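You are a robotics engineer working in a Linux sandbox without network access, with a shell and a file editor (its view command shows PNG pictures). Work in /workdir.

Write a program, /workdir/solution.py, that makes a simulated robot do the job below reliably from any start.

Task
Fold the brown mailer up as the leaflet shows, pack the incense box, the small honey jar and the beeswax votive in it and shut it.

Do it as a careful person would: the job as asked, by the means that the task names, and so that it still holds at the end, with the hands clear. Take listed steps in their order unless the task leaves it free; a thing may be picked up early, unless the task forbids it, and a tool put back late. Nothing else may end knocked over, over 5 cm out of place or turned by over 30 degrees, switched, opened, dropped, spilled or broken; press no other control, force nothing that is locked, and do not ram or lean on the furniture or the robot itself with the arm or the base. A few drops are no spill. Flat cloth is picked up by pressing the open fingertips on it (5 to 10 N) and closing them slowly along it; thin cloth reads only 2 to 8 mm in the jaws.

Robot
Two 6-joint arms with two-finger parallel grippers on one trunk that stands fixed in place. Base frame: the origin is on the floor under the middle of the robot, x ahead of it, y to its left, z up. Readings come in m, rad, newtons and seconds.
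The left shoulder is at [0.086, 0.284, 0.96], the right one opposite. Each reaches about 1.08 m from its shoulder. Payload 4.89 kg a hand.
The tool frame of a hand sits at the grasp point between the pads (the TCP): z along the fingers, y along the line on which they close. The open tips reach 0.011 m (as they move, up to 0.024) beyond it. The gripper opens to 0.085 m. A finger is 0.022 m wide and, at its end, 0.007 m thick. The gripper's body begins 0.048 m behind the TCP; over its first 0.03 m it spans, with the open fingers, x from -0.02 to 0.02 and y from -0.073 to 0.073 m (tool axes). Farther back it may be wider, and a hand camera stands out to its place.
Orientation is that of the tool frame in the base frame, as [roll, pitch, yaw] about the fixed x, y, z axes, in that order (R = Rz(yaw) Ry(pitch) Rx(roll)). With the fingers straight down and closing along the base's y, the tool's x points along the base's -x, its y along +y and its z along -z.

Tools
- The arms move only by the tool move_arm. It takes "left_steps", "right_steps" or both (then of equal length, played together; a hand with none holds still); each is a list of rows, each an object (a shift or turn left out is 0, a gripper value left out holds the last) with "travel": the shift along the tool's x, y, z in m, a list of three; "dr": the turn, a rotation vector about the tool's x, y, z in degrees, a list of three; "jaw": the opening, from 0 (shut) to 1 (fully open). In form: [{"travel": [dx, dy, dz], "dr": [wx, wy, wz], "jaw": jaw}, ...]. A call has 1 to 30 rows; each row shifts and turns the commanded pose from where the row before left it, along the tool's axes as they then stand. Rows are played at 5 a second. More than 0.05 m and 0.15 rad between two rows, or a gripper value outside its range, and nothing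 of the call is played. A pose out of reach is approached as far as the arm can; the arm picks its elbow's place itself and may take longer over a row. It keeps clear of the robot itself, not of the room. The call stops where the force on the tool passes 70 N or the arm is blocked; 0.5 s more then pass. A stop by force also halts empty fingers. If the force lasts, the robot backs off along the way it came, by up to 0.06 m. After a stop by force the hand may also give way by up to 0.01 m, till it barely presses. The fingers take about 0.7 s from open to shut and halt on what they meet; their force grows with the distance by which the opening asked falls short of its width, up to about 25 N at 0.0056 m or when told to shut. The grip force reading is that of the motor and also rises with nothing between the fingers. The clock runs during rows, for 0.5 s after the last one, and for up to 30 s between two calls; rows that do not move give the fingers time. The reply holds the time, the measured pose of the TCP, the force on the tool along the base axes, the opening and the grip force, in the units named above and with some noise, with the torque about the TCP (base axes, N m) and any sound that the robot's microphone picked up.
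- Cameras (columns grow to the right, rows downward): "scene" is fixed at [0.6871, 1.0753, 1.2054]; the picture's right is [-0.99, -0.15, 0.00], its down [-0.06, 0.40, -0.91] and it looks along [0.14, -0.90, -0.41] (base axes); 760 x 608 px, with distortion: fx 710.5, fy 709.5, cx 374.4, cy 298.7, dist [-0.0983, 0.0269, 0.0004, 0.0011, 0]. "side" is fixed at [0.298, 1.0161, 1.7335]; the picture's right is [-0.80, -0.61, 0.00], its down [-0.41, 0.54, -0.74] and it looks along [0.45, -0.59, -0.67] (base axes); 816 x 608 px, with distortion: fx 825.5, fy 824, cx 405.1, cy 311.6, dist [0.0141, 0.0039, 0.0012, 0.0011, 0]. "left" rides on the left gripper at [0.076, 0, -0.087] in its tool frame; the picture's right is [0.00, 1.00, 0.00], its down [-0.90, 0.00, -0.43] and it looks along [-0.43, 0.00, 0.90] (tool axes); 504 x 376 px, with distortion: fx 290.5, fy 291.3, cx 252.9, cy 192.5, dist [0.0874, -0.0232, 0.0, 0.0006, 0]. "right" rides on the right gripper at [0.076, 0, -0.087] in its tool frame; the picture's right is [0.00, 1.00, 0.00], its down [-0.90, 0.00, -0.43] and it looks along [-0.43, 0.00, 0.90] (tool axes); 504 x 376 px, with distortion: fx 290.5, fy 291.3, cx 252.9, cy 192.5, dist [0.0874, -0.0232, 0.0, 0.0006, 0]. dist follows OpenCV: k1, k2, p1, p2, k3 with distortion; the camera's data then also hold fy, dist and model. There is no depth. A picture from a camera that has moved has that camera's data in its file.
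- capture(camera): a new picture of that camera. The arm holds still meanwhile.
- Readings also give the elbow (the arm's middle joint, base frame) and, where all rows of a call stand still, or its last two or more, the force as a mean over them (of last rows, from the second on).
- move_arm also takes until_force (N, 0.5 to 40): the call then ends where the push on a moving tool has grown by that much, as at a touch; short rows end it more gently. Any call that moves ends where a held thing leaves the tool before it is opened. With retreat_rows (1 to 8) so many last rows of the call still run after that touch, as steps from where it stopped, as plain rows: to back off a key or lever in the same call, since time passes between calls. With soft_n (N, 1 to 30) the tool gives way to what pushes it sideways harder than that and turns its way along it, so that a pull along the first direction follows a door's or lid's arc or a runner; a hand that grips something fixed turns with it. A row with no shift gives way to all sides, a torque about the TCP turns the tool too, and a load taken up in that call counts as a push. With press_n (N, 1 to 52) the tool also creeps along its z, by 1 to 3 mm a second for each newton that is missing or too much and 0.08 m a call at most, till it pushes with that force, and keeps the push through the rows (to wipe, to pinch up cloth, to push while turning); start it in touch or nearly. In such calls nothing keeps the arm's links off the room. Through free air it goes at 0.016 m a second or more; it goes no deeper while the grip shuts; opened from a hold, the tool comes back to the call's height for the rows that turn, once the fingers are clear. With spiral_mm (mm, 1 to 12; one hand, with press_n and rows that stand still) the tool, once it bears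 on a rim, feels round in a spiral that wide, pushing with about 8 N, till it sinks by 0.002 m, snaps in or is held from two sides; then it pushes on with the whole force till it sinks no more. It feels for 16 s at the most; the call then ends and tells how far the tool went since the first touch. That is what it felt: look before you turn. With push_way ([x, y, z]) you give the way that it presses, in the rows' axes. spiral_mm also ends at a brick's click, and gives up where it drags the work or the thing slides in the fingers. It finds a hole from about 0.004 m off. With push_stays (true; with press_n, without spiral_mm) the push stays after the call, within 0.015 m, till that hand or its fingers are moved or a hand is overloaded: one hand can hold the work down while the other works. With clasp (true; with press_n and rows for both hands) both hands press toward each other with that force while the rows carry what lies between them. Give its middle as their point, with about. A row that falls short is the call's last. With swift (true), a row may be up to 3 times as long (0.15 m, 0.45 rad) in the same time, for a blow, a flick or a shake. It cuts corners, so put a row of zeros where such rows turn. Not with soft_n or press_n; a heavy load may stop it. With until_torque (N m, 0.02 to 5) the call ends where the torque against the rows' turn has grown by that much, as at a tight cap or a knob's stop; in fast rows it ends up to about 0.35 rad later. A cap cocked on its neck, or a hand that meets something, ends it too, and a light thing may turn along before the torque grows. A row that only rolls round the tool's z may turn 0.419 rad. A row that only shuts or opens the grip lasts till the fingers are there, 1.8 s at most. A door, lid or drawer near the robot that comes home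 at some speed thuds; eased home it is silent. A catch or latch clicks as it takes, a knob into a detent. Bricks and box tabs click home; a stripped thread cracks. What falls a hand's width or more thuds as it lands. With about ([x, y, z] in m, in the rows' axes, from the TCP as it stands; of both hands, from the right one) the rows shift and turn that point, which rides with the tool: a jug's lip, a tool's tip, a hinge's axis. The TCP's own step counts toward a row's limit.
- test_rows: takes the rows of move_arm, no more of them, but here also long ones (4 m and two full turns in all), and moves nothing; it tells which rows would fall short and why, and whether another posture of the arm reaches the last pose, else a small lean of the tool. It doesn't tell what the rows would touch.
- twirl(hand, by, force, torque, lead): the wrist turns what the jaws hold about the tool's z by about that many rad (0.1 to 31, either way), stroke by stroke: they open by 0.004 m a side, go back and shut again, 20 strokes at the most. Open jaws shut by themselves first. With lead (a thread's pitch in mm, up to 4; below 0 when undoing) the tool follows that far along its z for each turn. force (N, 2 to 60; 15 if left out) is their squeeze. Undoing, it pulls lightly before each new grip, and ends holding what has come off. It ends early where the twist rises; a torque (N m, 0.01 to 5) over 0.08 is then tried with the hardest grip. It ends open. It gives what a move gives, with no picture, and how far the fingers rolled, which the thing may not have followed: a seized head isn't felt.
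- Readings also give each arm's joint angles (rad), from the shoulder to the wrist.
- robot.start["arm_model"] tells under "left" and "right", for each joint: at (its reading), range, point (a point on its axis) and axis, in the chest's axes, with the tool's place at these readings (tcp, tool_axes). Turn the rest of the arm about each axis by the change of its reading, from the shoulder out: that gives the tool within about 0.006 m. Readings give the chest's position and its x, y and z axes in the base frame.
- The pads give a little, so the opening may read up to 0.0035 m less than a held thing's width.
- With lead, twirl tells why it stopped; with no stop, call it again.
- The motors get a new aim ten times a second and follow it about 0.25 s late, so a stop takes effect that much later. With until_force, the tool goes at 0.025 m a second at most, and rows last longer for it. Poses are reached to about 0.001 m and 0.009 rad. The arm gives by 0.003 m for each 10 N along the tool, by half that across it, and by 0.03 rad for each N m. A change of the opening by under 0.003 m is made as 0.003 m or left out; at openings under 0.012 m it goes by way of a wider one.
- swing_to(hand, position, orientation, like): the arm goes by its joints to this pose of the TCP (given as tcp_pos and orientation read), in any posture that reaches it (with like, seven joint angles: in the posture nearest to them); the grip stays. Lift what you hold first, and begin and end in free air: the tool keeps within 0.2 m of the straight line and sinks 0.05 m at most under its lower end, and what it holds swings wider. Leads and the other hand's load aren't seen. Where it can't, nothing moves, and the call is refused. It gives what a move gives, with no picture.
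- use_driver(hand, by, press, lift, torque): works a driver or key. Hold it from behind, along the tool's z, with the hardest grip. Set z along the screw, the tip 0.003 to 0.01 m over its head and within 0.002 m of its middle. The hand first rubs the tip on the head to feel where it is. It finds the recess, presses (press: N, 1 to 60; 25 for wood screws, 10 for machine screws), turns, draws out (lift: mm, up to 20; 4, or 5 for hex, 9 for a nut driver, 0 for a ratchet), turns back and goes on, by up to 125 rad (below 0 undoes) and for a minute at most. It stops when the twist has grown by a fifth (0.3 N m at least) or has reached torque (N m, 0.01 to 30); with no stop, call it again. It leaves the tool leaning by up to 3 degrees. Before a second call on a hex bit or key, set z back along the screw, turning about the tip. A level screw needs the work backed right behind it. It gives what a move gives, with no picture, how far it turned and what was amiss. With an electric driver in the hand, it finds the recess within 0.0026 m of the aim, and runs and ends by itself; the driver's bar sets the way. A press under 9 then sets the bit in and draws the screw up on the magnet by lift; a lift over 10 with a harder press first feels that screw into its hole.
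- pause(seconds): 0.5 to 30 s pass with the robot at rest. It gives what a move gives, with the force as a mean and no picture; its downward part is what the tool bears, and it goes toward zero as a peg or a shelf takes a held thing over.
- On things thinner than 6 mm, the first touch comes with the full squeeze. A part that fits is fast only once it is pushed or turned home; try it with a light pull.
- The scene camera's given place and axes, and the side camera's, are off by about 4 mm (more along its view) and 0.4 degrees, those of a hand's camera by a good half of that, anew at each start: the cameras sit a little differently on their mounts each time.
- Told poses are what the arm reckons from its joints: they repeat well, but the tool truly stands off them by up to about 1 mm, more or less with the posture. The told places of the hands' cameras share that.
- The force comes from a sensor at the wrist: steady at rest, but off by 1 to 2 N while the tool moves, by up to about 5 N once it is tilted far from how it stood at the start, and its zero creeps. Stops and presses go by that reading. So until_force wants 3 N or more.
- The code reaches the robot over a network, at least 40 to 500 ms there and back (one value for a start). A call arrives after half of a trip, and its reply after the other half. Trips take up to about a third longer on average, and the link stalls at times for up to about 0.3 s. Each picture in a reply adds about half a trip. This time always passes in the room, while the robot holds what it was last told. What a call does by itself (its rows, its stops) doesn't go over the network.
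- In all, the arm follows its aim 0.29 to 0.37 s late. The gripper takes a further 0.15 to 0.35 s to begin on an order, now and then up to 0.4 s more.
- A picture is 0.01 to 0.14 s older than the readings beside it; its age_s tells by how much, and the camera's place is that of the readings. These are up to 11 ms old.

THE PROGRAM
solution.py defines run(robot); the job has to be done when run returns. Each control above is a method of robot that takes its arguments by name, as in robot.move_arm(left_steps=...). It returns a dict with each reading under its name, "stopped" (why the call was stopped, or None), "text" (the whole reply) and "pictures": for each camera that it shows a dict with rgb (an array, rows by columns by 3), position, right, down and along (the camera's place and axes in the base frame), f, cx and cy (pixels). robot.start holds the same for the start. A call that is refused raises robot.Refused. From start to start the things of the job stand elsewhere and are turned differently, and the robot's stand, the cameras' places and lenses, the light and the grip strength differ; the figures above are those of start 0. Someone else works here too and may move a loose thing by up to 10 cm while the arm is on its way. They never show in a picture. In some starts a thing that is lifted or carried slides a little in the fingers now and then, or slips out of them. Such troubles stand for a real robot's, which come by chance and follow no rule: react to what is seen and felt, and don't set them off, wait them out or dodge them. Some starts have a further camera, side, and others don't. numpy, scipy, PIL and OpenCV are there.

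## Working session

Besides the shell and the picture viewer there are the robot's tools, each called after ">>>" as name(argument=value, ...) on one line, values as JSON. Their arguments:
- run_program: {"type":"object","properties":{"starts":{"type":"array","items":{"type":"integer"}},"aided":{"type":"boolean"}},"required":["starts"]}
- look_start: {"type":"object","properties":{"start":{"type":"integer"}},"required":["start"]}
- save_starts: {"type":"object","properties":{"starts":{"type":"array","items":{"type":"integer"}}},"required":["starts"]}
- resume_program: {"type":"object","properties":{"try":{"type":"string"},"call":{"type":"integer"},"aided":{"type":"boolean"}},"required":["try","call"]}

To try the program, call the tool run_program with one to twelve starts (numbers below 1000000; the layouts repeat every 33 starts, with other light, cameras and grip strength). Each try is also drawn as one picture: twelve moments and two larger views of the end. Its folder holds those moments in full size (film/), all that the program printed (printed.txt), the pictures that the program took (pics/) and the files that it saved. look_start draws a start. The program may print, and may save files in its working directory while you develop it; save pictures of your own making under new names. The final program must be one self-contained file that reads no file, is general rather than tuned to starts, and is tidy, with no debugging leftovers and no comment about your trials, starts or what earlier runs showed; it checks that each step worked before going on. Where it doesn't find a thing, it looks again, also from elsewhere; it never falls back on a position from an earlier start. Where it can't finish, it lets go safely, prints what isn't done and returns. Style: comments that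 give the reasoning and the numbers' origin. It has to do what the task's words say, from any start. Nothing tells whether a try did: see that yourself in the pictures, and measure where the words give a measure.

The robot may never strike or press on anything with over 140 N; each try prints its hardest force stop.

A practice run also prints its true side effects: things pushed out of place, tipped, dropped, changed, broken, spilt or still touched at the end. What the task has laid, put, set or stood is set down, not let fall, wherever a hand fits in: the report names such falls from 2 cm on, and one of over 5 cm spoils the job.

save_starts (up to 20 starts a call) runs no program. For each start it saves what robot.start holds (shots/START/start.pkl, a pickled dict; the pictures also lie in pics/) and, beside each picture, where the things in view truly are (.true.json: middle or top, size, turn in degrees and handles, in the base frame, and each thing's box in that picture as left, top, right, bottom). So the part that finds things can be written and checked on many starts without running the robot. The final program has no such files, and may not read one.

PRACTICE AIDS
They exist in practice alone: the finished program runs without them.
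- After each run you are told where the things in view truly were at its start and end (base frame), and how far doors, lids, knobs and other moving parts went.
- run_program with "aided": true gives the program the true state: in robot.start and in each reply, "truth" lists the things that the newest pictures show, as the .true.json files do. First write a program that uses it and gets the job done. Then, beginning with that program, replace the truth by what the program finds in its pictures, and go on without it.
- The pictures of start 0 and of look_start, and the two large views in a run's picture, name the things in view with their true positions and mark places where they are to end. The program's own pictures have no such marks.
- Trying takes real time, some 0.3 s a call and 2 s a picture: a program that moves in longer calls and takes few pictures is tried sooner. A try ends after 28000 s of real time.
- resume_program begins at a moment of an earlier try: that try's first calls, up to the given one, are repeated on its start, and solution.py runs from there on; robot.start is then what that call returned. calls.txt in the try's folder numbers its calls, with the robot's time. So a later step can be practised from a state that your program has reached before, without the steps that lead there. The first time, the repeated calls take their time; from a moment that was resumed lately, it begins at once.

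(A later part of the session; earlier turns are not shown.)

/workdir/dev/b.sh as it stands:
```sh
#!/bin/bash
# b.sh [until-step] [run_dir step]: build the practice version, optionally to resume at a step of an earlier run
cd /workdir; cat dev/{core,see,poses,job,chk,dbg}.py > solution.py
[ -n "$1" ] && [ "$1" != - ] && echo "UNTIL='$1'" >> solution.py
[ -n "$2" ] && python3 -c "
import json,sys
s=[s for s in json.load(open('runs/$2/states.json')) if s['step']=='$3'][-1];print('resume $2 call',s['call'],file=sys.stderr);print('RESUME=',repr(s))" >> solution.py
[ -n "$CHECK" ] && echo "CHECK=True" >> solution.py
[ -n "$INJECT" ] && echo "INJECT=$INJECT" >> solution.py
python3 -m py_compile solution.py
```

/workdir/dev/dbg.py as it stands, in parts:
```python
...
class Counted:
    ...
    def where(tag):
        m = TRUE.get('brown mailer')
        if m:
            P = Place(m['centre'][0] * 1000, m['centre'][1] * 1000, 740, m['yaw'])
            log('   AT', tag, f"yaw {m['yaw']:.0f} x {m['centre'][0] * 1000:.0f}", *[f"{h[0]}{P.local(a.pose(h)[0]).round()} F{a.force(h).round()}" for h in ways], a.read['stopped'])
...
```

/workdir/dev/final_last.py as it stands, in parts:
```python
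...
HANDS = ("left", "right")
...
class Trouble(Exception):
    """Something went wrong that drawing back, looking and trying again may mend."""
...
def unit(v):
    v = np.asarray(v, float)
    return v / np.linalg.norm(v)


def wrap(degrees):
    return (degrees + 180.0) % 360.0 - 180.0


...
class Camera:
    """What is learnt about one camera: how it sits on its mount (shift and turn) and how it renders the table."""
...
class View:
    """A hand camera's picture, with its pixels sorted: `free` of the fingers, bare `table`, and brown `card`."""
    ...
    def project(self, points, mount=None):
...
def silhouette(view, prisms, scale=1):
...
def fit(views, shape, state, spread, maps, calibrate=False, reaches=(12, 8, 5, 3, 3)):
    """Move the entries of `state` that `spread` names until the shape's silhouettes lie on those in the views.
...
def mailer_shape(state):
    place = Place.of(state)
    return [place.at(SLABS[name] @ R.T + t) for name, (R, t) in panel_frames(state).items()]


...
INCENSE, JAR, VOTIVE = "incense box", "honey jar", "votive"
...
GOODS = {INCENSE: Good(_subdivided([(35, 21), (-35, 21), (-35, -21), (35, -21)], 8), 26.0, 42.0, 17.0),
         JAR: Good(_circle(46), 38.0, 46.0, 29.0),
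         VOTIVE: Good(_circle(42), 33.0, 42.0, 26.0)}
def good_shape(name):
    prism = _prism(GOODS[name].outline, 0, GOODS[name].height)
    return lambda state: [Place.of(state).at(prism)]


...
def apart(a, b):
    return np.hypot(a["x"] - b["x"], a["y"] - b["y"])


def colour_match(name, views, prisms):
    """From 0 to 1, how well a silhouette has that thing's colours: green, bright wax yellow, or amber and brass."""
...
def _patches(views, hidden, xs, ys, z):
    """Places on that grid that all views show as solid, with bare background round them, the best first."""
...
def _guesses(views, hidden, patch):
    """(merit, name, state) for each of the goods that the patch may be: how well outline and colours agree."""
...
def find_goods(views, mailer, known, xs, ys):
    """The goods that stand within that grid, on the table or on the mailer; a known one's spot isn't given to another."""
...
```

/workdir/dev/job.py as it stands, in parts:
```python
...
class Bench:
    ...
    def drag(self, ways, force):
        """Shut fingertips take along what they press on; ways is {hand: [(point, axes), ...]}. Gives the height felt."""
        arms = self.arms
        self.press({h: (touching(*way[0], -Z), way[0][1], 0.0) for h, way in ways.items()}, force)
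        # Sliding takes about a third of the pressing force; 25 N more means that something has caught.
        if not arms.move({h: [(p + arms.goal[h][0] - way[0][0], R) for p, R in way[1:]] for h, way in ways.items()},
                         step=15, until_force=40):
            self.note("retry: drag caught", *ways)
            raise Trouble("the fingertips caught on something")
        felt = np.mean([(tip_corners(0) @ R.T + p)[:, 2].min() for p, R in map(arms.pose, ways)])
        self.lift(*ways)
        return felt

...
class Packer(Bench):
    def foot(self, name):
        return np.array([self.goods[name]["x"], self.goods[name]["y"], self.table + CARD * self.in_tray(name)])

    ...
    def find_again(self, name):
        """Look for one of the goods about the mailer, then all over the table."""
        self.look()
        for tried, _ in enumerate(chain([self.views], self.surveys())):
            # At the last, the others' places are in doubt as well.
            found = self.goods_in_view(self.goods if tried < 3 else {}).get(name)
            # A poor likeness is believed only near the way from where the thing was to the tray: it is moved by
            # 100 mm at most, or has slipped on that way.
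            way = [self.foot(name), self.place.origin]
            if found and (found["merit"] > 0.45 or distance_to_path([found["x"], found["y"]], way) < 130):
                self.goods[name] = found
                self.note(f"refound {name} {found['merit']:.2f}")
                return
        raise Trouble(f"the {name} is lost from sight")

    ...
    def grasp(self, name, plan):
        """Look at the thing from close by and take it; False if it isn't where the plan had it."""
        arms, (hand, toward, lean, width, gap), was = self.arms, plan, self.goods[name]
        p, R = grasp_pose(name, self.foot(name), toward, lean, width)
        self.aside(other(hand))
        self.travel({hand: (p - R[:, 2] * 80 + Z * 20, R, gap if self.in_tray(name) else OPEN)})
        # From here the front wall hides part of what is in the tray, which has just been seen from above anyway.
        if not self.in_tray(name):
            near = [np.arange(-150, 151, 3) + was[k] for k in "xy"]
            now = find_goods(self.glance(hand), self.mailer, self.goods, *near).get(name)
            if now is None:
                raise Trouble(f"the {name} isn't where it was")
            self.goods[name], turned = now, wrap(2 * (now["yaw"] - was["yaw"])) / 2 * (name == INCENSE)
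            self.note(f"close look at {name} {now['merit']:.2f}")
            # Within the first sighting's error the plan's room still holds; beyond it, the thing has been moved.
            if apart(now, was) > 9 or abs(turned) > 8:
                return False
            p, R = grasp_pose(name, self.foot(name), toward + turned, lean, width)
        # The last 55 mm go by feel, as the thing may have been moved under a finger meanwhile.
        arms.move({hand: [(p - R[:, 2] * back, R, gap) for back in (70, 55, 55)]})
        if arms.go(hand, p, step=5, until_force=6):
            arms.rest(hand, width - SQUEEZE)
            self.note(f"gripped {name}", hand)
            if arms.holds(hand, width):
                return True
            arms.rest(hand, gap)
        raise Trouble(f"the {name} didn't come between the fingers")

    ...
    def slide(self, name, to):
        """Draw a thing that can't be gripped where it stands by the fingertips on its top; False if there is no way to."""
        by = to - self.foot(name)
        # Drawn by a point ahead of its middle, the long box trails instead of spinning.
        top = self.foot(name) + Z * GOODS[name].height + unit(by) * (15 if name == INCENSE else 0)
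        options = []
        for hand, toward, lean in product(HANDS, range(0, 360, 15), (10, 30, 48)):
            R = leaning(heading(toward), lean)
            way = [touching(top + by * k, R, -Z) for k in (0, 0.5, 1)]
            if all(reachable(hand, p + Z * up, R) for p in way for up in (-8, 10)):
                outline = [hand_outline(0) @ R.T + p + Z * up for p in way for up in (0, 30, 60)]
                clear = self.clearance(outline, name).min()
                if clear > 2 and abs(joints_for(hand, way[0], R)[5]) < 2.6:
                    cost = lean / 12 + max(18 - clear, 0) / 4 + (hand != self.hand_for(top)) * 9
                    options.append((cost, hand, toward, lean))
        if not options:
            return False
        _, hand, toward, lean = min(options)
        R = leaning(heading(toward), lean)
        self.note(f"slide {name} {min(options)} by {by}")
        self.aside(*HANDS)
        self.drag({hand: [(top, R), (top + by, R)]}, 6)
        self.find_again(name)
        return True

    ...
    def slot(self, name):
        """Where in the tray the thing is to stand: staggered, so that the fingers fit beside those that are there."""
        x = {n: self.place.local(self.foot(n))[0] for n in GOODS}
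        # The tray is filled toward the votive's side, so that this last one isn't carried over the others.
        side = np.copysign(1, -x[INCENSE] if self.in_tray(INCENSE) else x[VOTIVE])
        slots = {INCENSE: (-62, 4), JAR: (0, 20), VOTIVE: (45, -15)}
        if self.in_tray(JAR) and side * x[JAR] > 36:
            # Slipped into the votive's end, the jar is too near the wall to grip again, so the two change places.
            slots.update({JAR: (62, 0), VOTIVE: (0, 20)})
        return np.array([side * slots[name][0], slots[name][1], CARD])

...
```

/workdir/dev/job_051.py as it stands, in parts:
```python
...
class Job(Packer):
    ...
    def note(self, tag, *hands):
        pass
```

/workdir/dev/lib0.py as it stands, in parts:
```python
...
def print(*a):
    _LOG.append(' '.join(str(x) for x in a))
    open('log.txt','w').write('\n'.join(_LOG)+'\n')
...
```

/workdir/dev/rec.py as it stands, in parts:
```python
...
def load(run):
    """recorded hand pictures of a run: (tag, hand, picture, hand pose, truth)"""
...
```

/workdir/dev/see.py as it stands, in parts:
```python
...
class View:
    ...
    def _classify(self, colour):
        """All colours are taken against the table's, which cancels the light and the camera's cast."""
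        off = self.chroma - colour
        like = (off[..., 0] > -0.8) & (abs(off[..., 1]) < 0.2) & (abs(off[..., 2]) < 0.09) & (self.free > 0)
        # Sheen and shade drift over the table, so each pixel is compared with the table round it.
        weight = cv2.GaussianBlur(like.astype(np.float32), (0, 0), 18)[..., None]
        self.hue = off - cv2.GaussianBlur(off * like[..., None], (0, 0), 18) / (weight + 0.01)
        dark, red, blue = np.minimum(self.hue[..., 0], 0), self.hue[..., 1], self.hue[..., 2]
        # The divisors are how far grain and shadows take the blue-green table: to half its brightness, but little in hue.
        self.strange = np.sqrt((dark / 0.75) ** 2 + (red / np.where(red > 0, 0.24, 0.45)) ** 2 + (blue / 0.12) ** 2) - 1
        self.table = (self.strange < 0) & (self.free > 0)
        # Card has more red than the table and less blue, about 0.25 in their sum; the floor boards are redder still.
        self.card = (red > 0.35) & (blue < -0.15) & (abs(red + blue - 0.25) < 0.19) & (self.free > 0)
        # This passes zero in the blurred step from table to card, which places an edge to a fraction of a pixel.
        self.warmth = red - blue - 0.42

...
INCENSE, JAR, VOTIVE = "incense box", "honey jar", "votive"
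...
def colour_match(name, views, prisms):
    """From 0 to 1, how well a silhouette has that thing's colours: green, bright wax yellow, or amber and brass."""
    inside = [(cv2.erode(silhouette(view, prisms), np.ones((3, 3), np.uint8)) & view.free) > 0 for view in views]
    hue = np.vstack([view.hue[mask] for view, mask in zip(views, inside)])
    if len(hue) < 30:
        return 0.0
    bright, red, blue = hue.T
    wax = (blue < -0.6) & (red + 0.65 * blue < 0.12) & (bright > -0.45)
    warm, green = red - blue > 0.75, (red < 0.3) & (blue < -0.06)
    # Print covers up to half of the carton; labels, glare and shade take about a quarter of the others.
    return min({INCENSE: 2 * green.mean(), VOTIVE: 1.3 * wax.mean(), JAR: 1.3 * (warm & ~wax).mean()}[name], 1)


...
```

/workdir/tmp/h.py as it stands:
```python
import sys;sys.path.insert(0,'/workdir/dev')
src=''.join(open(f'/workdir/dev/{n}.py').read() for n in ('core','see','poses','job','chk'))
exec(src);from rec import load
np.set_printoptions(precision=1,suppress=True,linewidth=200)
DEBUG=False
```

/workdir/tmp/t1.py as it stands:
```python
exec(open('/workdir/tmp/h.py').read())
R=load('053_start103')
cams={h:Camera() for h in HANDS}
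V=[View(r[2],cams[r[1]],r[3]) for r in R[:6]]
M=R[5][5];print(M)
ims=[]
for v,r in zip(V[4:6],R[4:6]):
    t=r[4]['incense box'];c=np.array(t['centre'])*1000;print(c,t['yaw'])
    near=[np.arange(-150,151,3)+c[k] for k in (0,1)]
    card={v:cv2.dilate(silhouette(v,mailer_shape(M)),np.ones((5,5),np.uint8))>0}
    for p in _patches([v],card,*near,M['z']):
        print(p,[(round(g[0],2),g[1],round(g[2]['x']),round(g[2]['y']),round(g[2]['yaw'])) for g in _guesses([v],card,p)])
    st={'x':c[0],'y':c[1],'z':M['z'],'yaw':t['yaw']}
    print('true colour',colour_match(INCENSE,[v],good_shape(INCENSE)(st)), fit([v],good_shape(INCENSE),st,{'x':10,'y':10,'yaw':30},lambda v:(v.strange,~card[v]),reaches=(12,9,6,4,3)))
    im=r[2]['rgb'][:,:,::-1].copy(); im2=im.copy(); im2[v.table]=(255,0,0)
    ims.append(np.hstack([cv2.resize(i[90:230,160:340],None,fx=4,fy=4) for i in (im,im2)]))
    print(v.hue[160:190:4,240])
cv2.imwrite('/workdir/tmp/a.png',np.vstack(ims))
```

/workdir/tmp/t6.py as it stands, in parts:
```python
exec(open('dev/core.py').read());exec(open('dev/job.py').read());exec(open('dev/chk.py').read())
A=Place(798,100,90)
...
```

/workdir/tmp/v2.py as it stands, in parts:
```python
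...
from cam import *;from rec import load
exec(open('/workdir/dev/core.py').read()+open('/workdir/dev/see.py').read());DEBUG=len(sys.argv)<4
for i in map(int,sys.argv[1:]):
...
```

```bash
cd /workdir && grep -E "EXP|row " $(ls -d runs/* | tail -1)/log.txt | cut -c1-200; cat $(ls -d runs/* | tail -1)/printed.txt | tail
```

```text
EXP 240 10 6 0 (0, -25) moved [  0. -23.   0.] 179.0 0 [2. 3. 7.]
EXP 240 10 12 1 (0, -25) moved [ -1. -25.   0.] 179.0 0 [ 2.  4. 11.]
EXP 240 30 6 1 (0, -25) moved [  0. -24.   0.] 179.0 0 [3. 2. 7.]
EXP 270 30 6 1 (0, -25) moved [ -2. -25.   0.] 179.0 0 [3. 2. 8.]
EXP 180 30 6 1 (0, -25) moved [ -1. -24.   0.] 179.0 0 [3. 2. 5.]
EXP 180 30 6 0 (0, -25) moved [ -1. -25.   0.] 179.0 0 [2. 3. 6.]
EXP 180 0 6 1 (0, -25) moved [  0. -24.   0.] 179.0 0 [2. 3. 7.]
EXP 180 0 6 0 (0, -25) moved [ -1. -24.   0.] 179.0 0 [2. 3. 7.]
EXP 180 10 6 1 (25, 0) moved [24. -1.  0.] 179.0 0 [-1. -1.  8.]
EXP 180 30 6 1 (25, 0) moved [23.  0.  0.] 179.0 0 [-1.  0.  8.]
EXP 180 30 6 1 (-25, 0) moved [-25.   0.   0.] 179.0 0 [7. 0. 7.]
EXP 180 20 6 1 (0, -25) moved [  0. -23.   0.] 179.0 0 [2. 3. 8.]
```

```bash
cd /workdir && python3 - <<'E'
p='dev/job.py';s=open(p).read()
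a="""        by = to - self.foot(name)
        # Drawn by a point ahead of its middle, the long box trails instead of spinning.
        top = self.foot(name) + Z * GOODS[name].height + unit(by) * (15 if name == INCENSE else 0)
"""
b="""        top, by = self.foot(name) + Z * GOODS[name].height, to - self.foot(name)
"""
assert a in s; s=s.replace(a,b)
a="        # Sliding takes about a third of the pressing force; 25 N more means that something has caught.\n"
b="        # Rubber that creeps on card chatters, by up to 30 N; 40 N more means that something has caught.\n"
assert a in s; s=s.replace(a,b)
a="VOTIVE: (45, -15)}"; assert a in s; s=s.replace(a,"VOTIVE: (41, -17)}")
open(p,'w').write(s)
E
nproc; cat > tmp/bench.py <<'E'
import os,sys;os.environ['OMP_NUM_THREADS']='1'
exec(open('/workdir/tmp/h.py').read());cv2.setNumThreads(1)
import glob,pickle,multiprocessing as mp
def tr(r,g): return next((t for k,t in r[4].items() if g in k),None)
def one(d):
    out=[]
    try: R=load(d)
    except Exception as e: return out
    if not R or R[0][0]>5: return out
    cams={h:Camera() for h in HANDS}
    for r in R[:2]: View(r[2],cams[r[1]],r[3])
    sets=[];i=0
    while i<len(R):
        if i+1<len(R) and R[i+1][0]==R[i][0]+1:
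            if i+3<len(R) and R[i][3][0][2]>1120 and R[i+2][3][0][2]>1120 and R[i+2][0]<=R[i][0]+4: sets.append(R[i:i+4]);i+=4
            else: sets.append(R[i:i+2]);i+=2
        else: sets.append(R[i:i+1]);i+=1
    for k,S in enumerate(sets):
        T=S[-1][4];m=T.get('brown mailer')
        if not m or k+1>=len(sets): continue
        M=sets[k+1][0][5] if len(S)>1 else S[0][5]
        if 'x' not in M or np.hypot(M['x']-m['centre'][0]*1000,M['y']-m['centre'][1]*1000)>6 or abs(wrap(M['yaw']-m['yaw']))>3: continue
        if M.get('lid',0)>30 or M.get('left lid wing',0)>30 or (len(S)==2 and (S[0][3][0][2]<1000 or ('left inner wall' not in M and k%4))): continue
        for r in S: cams[r[1]].mount=r[6]
        V=[View(r[2],cams[r[1]],r[3]) for r in S]
        true={g:tr(S[-1],g) for g in GOODS}
        if any(t is None for t in true.values()): continue
        st={g:{'x':t['centre'][0]*1000,'y':t['centre'][1]*1000,'z':M['z'],'yaw':t['yaw']} for g,t in true.items()}
        rng=np.random.default_rng(k)
        known={g:{**s,'x':s['x']+rng.normal()*3,'y':s['y']+rng.normal()*3,'yaw':s['yaw']+rng.normal()*3} for g,s in st.items()}
        if len(S)==1:
            p,Rr,_=S[0][3];aim_=p+Rr[:,2]*80;g=min(st,key=lambda g:np.hypot(st[g]['x']-aim_[0],st[g]['y']-aim_[1]))
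            names=[g];F=find_goods(V,M,known,*[np.arange(-150,151,3)+known[g][c] for c in 'xy'])
        else:
            F=find_goods(V,M,known if k else {},np.arange(608,1200,3),np.arange(-950,950,3))
            names=[g for g in GOODS if len(S)==4 or g in F or abs(st[g]['y']-M['y'])<200]
        for g in names:
            if true[g]['tilt']>5: continue
            inside=np.hypot(st[g]['x']-M['x'],st[g]['y']-M['y'])<90
            out.append((d.split('/')[-1],S[-1][0],{1:'close',2:'watch',4:'survey'}[len(S)]+('-in' if inside else ''),g,apart(F[g],st[g]) if g in F else None,F[g]['merit'] if g in F else 0))
    return out
if __name__=='__main__':
    ds=[d for d in sorted(glob.glob('/workdir/runs/0[45]*')) if d.split('/')[-1][:3] in ('044','049','050','051','053') or int(d.split('/')[-1][:3])>56]
    with mp.Pool(os.cpu_count()) as P: res=sum(P.map(one,ds,1),[])
    pickle.dump(res,open(f'/workdir/tmp/bench_{sys.argv[1]}.pkl','wb'))
    for kind in sorted({r[2] for r in res}):
        for g in GOODS:
            rs=[r for r in res if r[2]==kind and r[3]==g]
            if rs: print(kind,g,len(rs),'missed',sum(r[4] is None for r in rs),'off>6',sum(r[4] is not None and r[4]>6 for r in rs),'merit p5/p50',np.percentile([r[5] for r in rs if r[4] is not None] or [0],[5,50]).round(2).tolist())
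E
time python3 tmp/bench.py old
```

```text
2
close incense box 105 missed 11 off>6 9 merit p5/p50 [0.71, 0.84]
close honey jar 40 missed 0 off>6 0 merit p5/p50 [0.61, 0.71]
close votive 42 missed 0 off>6 0 merit p5/p50 [0.52, 0.59]
close-in incense box 2 missed 2 off>6 0 merit p5/p50 [0.0, 0.0]
survey incense box 70 missed 0 off>6 4 merit p5/p50 [0.7, 0.86]
survey honey jar 76 missed 0 off>6 10 merit p5/p50 [0.66, 0.82]
survey votive 73 missed 1 off>6 15 merit p5/p50 [0.64, 0.73]
survey-in incense box 22 missed 0 off>6 0 merit p5/p50 [0.52, 0.72]
survey-in honey jar 9 missed 0 off>6 0 merit p5/p50 [0.38, 0.53]
survey-in votive 21 missed 0 off>6 0 merit p5/p50 [0.37, 0.53]
watch incense box 153 missed 0 off>6 3 merit p5/p50 [0.76, 0.95]
watch honey jar 126 missed 0 off>6 7 merit p5/p50 [0.45, 0.8]
watch votive 135 missed 0 off>6 0 merit p5/p50 [0.57, 0.78]
watch-in incense box 152 missed 0 off>6 0 merit p5/p50 [0.73, 0.83]
watch-in honey jar 41 missed 0 off>6 0 merit p5/p50 [0.41, 0.62]
watch-in votive 80 missed 0 off>6 0 merit p5/p50 [0.43, 0.59]
real	1m41.169s
user	3m15.844s
sys	0m1.164s
```

```bash
cd /workdir && python3 - <<'E'
p='dev/see.py';s=open(p).read()
a="""        self.table = (self.strange < 0) & (self.free > 0)
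        # Card has"""
b="""        # Glare gives the green carton's top nearly the table's hue, but whiter, and on an island no larger than that top.
        _, island = cv2.connectedComponents((self.strange < 0).astype(np.uint8), connectivity=4)
        area = np.bincount(island.ravel())
        glare = (area < 5000) & (np.bincount(island.ravel(), red.ravel()) > 0.08 * area)
        self.strange = np.where(glare[island], abs(self.strange), self.strange)
        self.table = (self.strange < 0) & (self.free > 0)
        # Card has"""
assert a in s; s=s.replace(a,b)
open(p,'w').write(s)
E
python3 tmp/t1.py | grep -v "^ *\["; time python3 tmp/bench.py isl; python3 - <<'E'
import pickle
A=pickle.load(open('/workdir/tmp/bench_old.pkl','rb'));B=pickle.load(open('/workdir/tmp/bench_isl.pkl','rb'))
A={r[:4]:r[4:] for r in A};B={r[:4]:r[4:] for r in B}
f=lambda v: v and (v[0] and round(float(v[0]),1),round(float(v[1]),2))
for k in sorted({*A,*B}):
    a,b=A.get(k),B.get(k)
    if b is None or b[0] is None or (b[0]>6 and k[1]>8) or (a and b[1]<a[1]-0.1): print(k,f(a),f(b))
E
```

```text
{'z': np.float64(739.3058642279336), 'x': np.float64(761.9580150047569), 'y': np.float64(204.68944265123528), 'yaw': np.float64(-89.33112400856007)}
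{'x': np.float64(922.0), 'y': np.float64(-19.0), 'z': np.float64(739.3058642279336)} [(np.float64(0.0), 'incense box', 917, -10, 1), (0.0, 'incense box', 918, -19, 36), (1.0, 'incense box', 918, -20, 90), (0.0, 'incense box', 919, -21, 138)]
{'x': np.float64(1045.0), 'y': np.float64(47.0), 'z': np.float64(739.3058642279336)} []
true colour 1 ({'x': np.float64(918.3736316590134), 'y': np.float64(-19.84352302970614), 'z': np.float64(739.3058642279336), 'yaw': np.float64(-90.34891587542)}, 72, 1.0)
{'x': np.float64(922.0), 'y': np.float64(-22.0), 'z': np.float64(739.3058642279336)} [(np.float64(0.0), 'incense box', 917, -27, 0), (0.0, 'incense box', 922, -22, 44), (1.0, 'incense box', 918, -20, 90), (0.0, 'incense box', 919, -22, 140)]
{'x': np.float64(1045.0), 'y': np.float64(53.0), 'z': np.float64(739.3058642279336)} []
true colour 1 ({'x': np.float64(918.3237414129479), 'y': np.float64(-19.84446599650559), 'z': np.float64(739.3058642279336), 'yaw': np.float64(-90.4944797333064)}, 78, 1.0)
close incense box 105 missed 0 off>6 9 merit p5/p50 [0.71, 0.86]
close honey jar 40 missed 0 off>6 0 merit p5/p50 [0.61, 0.71]
close votive 42 missed 0 off>6 0 merit p5/p50 [0.52, 0.59]
close-in incense box 2 missed 2 off>6 0 merit p5/p50 [0.0, 0.0]
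survey incense box 70 missed 0 off>6 4 merit p5/p50 [0.71, 0.86]
survey honey jar 76 missed 0 off>6 10 merit p5/p50 [0.66, 0.82]
survey votive 73 missed 1 off>6 15 merit p5/p50 [0.64, 0.73]
survey-in incense box 22 missed 0 off>6 0 merit p5/p50 [0.52, 0.72]
survey-in honey jar 9 missed 0 off>6 0 merit p5/p50 [0.38, 0.53]
survey-in votive 21 missed 0 off>6 0 merit p5/p50 [0.37, 0.53]
watch incense box 156 missed 0 off>6 3 merit p5/p50 [0.77, 0.96]
watch honey jar 125 missed 0 off>6 6 merit p5/p50 [0.49, 0.8]
watch votive 135 missed 0 off>6 0 merit p5/p50 [0.57, 0.78]
watch-in incense box 152 missed 0 off>6 0 merit p5/p50 [0.73, 0.83]
watch-in honey jar 41 missed 0 off>6 0 merit p5/p50 [0.41, 0.62]
watch-in votive 80 missed 0 off>6 0 merit p5/p50 [0.43, 0.59]
('044_start11', 12, 'close', 'incense box') (6.1, 0.84) (6.1, 0.84)
('044_start11', 169, 'watch', 'honey jar') (418.2, 0.43) (418.2, 0.43)
('044_start14', 152, 'watch', 'honey jar') (610.2, 0.42) (610.2, 0.42)
('044_start23', 154, 'watch', 'honey jar') (592.2, 0.34) (592.2, 0.34)
('044_start29', 574, 'close-in', 'incense box') (None, 0.0) (None, 0.0)
('044_start29', 621, 'close-in', 'incense box') (None, 0.0) (None, 0.0)
('049_start66', 29, 'survey', 'honey jar') (6.3, 0.66) (6.3, 0.66)
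('049_start66', 29, 'survey', 'votive') (6.9, 0.72) (6.9, 0.72)
('049_start66', 50, 'survey', 'honey jar') (6.2, 0.69) (6.2, 0.69)
('049_start66', 50, 'survey', 'votive') (6.9, 0.73) (6.9, 0.73)
('049_start66', 54, 'close', 'incense box') (6.1, 0.82) (6.1, 0.82)
('049_start66', 71, 'survey', 'honey jar') (6.2, 0.68) (6.2, 0.68)
('049_start66', 71, 'survey', 'votive') (6.7, 0.73) (6.7, 0.73)
('049_start66', 92, 'survey', 'honey jar') (6.3, 0.66) (6.3, 0.66)
('049_start66', 92, 'survey', 'votive') (7.3, 0.69) (7.3, 0.69)
('049_start66', 96, 'close', 'incense box') (7.2, 0.84) (7.2, 0.84)
('049_start66', 113, 'survey', 'honey jar') (6.4, 0.7) (6.4, 0.7)
('049_start66', 113, 'survey', 'votive') (7.1, 0.71) (7.1, 0.71)
('049_start66', 134, 'survey', 'honey jar') (6.5, 0.67) (6.5, 0.67)
('049_start66', 134, 'survey', 'votive') (7.2, 0.71) (7.2, 0.71)
('049_start66', 138, 'close', 'incense box') (6.4, 0.81) (6.4, 0.81)
('049_start66', 155, 'survey', 'honey jar') (6.4, 0.69) (6.4, 0.69)
('049_start66', 155, 'survey', 'votive') (7.2, 0.7) (7.2, 0.7)
('049_start66', 176, 'survey', 'votive') (6.7, 0.73) (6.7, 0.73)
('049_start66', 180, 'close', 'incense box') (6.1, 0.82) (6.1, 0.82)
('049_start66', 197, 'survey', 'honey jar') (6.7, 0.7) (6.7, 0.7)
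('049_start66', 197, 'survey', 'votive') (7.7, 0.74) (7.7, 0.74)
('049_start66', 201, 'close', 'incense box') (6.6, 0.81) (6.6, 0.81)
('049_start66', 218, 'survey', 'honey jar') (6.2, 0.69) (6.2, 0.69)
('049_start66', 218, 'survey', 'votive') (6.8, 0.73) (6.8, 0.73)
('049_start66', 222, 'close', 'incense box') (6.3, 0.84) (6.3, 0.84)
('049_start66', 239, 'survey', 'honey jar') (6.2, 0.71) (6.2, 0.71)
('049_start66', 239, 'survey', 'votive') (7.0, 0.71) (7.0, 0.71)
('049_start66', 243, 'close', 'incense box') (6.5, 0.81) (6.5, 0.81)
('049_start73', 182, 'watch', 'honey jar') (520.3, 0.35) (520.3, 0.35)
('049_start74', 8, 'survey', 'votive') (None, 0.0) (None, 0.0)
('049_start75', 12, 'close', 'incense box') (7.3, 0.34) (7.3, 0.34)
('051_start84', 181, 'watch', 'honey jar') (501.3, 0.35) None
('051_start88', 163, 'watch', 'honey jar') (465.2, 0.36) (465.2, 0.36)
('051_start92', 172, 'watch', 'honey jar') (366.8, 0.42) (366.8, 0.42)
('051_start94', 164, 'watch', 'incense box') (17.3, 0.96) (17.3, 0.96)
('051_start94', 187, 'watch', 'incense box') (17.7, 1.0) (17.7, 1.0)
('053_start104', 342, 'watch', 'incense box') (17.9, 0.59) (17.9, 0.59)
real	1m46.941s
user	3m28.565s
sys	0m0.839s
```

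```bash
cd /workdir && cat > tmp/t2.py <<'E'
exec(open('/workdir/tmp/h.py').read())
rows=[]
for run,calls in (('053_start104',(341,342)),('049_start75',(12,))):
    R=load(run);cams={h:Camera() for h in HANDS}
    for r in R[:2]: View(r[2],cams[r[1]],r[3])
    S=[r for r in R if r[0] in calls]
    for r in S: cams[r[1]].mount=r[6]
    V=[View(r[2],cams[r[1]],r[3]) for r in S];M=S[0][5]
    t=S[-1][4]['incense box'];c=np.array(t['centre'])*1000;st={'x':c[0],'y':c[1],'z':M['z'],'yaw':t['yaw']}
    near=[np.arange(-150,151,3)+c[k] for k in (0,1)]
    card={v:cv2.dilate(silhouette(v,mailer_shape(M)),np.ones((5,5),np.uint8))>0 for v in V}
    print(run,st)
    for p in _patches(V,card,*near,M['z']): print(p['x'],p['y'],[(round(float(g[0]),2),round(g[2]['x']),round(g[2]['y']),round(g[2]['yaw'])) for g in _guesses(V,card,p) if g[1]==INCENSE])
    print(fit(V,good_shape(INCENSE),st,{'x':10,'y':10,'yaw':30},lambda v:(v.strange,~card[v]),reaches=(12,9,6,4,3)),colour_match(INCENSE,V,good_shape(INCENSE)(st)))
    for v,r in zip(V,S):
        u=v.project(c).astype(int);im=r[2]['rgb'][:,:,::-1].copy();im2=im.copy();im2[v.table]=(255,0,0)
        rows.append(np.vstack([cv2.resize(cv2.getRectSubPix(i,(150,120),(float(u[0]),float(u[1]))),None,fx=3,fy=3) for i in (im,im2)]))
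cv2.imwrite('/workdir/tmp/a.png',np.hstack(rows))
E
python3 tmp/t2.py
```

```text
053_start104 {'x': np.float64(690.0), 'y': np.float64(-45.0), 'z': np.float64(740.2703171685171), 'yaw': 179.0}
690.0 -48.0 [(0.59, 688, -45, -1), (0.22, 690, -47, 53), (0.61, 702, -32, 89), (0.17, 686, -48, 143)]
({'x': np.float64(688.0689221387544), 'y': np.float64(-45.16497093169023), 'z': np.float64(740.2703171685171), 'yaw': np.float64(178.48332244777657)}, 122, 0.583732057416268) 1
049_start75 {'x': np.float64(943.0), 'y': np.float64(-101.0), 'z': np.float64(741.6590283765751), 'yaw': 73.0}
946.0 -98.0 [(0.0, 959, -85, -17), (0.3, 950, -99, 66), (0.27, 950, -98, 86), (0.0, 946, -97, 119)]
({'x': np.float64(945.9329749069992), 'y': np.float64(-96.33564637963875), 'z': np.float64(741.6590283765751), 'yaw': np.float64(73.5948342253673)}, 58, 0.6444444444444445) 1
```

View /workdir/tmp/a.png

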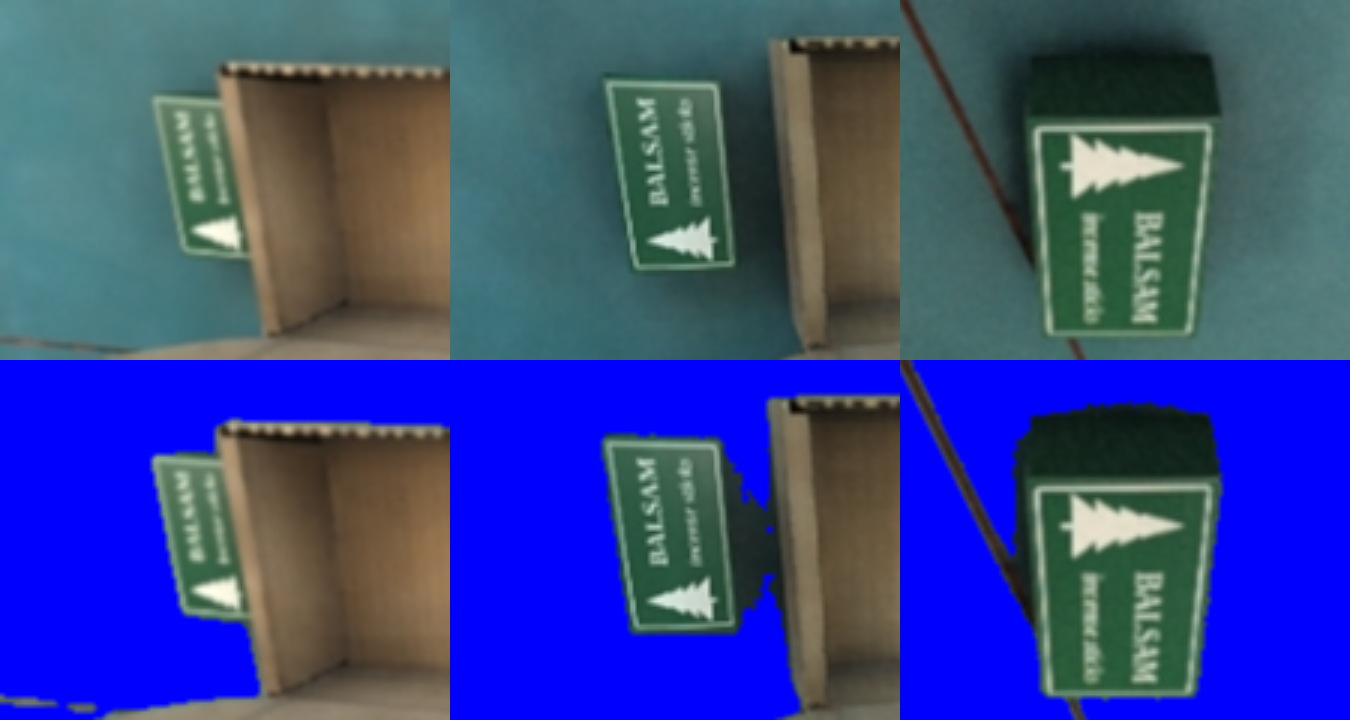

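```bash
cd /workdir && python3 - <<'E'
p='dev/see.py';s=open(p).read()
a="""    # Print covers up to half of the carton; labels, glare and shade take about a quarter of the others.
    return min({INCENSE: 2 * green.mean(), VOTIVE: 1.3 * wax.mean(), JAR: 1.3 * (warm & ~wax).mean()}[name], 1)
"""
b="""    # Print, glare and shade take about a quarter of each.
    return min(1.3 * {INCENSE: green, VOTIVE: wax, JAR: warm & ~wax}[name].mean(), 1)
"""
assert a in s; s=s.replace(a,b)
open(p,'w').write(s)
p='dev/job.py';s=open(p).read()
a="""                self.goods[name] = found
                self.note(f"refound"""
b="""                self.goods[name] = {**found, "seen twice": apart(found, self.goods[name]) < 9}
                self.note(f"refound"""
assert a in s; s=s.replace(a,b)
a="""            if now is None:
                raise Trouble(f"the {name} isn't where it was")
"""
b="""            if now is None or now["merit"] < 0.4:
                # Glare or the hand's shadow may spoil this picture every time, so two looks from above overrule it.
                if not was.get("seen twice"):
                    raise Trouble(f"the {name} isn't where it was")
                now = was
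"""
assert a in s; s=s.replace(a,b)
open(p,'w').write(s)
E
cp tmp/bench_isl.pkl tmp/bench_old.pkl; python3 tmp/bench.py isl; cat > tmp/cmp.py <<'E'
import pickle
A=pickle.load(open('/workdir/tmp/bench_old.pkl','rb'));B=pickle.load(open('/workdir/tmp/bench_isl.pkl','rb'))
A={r[:4]:r[4:] for r in A};B={r[:4]:r[4:] for r in B}
f=lambda v: v and (v[0] and round(float(v[0]),1),round(float(v[1]),2))
for k in sorted({*A,*B}):
    a,b=A.get(k),B.get(k)
    if a and (b is None or (b[0] is None)!=(a[0] is None) or (b[0] is not None and (abs(b[0]-a[0])>2 or b[1]<min(0.55,a[1]-0.02)))): print(k,f(a),f(b))
E
python3 tmp/cmp.py
```

```text
close incense box 105 missed 0 off>6 9 merit p5/p50 [0.7, 0.86]
close honey jar 40 missed 0 off>6 0 merit p5/p50 [0.61, 0.71]
close votive 42 missed 0 off>6 0 merit p5/p50 [0.52, 0.59]
close-in incense box 2 missed 2 off>6 0 merit p5/p50 [0.0, 0.0]
survey incense box 70 missed 0 off>6 4 merit p5/p50 [0.71, 0.86]
survey honey jar 76 missed 0 off>6 10 merit p5/p50 [0.66, 0.82]
survey votive 73 missed 1 off>6 15 merit p5/p50 [0.64, 0.73]
survey-in incense box 22 missed 0 off>6 0 merit p5/p50 [0.51, 0.71]
survey-in honey jar 9 missed 0 off>6 0 merit p5/p50 [0.38, 0.53]
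survey-in votive 21 missed 0 off>6 0 merit p5/p50 [0.37, 0.53]
watch incense box 156 missed 0 off>6 2 merit p5/p50 [0.74, 0.96]
watch honey jar 125 missed 0 off>6 6 merit p5/p50 [0.49, 0.8]
watch votive 135 missed 0 off>6 0 merit p5/p50 [0.57, 0.78]
watch-in incense box 152 missed 0 off>6 0 merit p5/p50 [0.72, 0.83]
watch-in honey jar 41 missed 0 off>6 0 merit p5/p50 [0.41, 0.62]
watch-in votive 80 missed 0 off>6 0 merit p5/p50 [0.43, 0.59]
('051_start81', 142, 'watch', 'incense box') (1.5, 0.67) (1.5, 0.54)
('051_start81', 231, 'watch', 'incense box') (1.6, 0.64) (1.5, 0.48)
('051_start98', 289, 'watch-in', 'incense box') (1.9, 0.6) (1.9, 0.53)
('053_start104', 342, 'watch', 'incense box') (17.9, 0.59) (1.9, 0.55)
```

```bash
cd /workdir && dev/b.sh -
```

```text
(no output)
```

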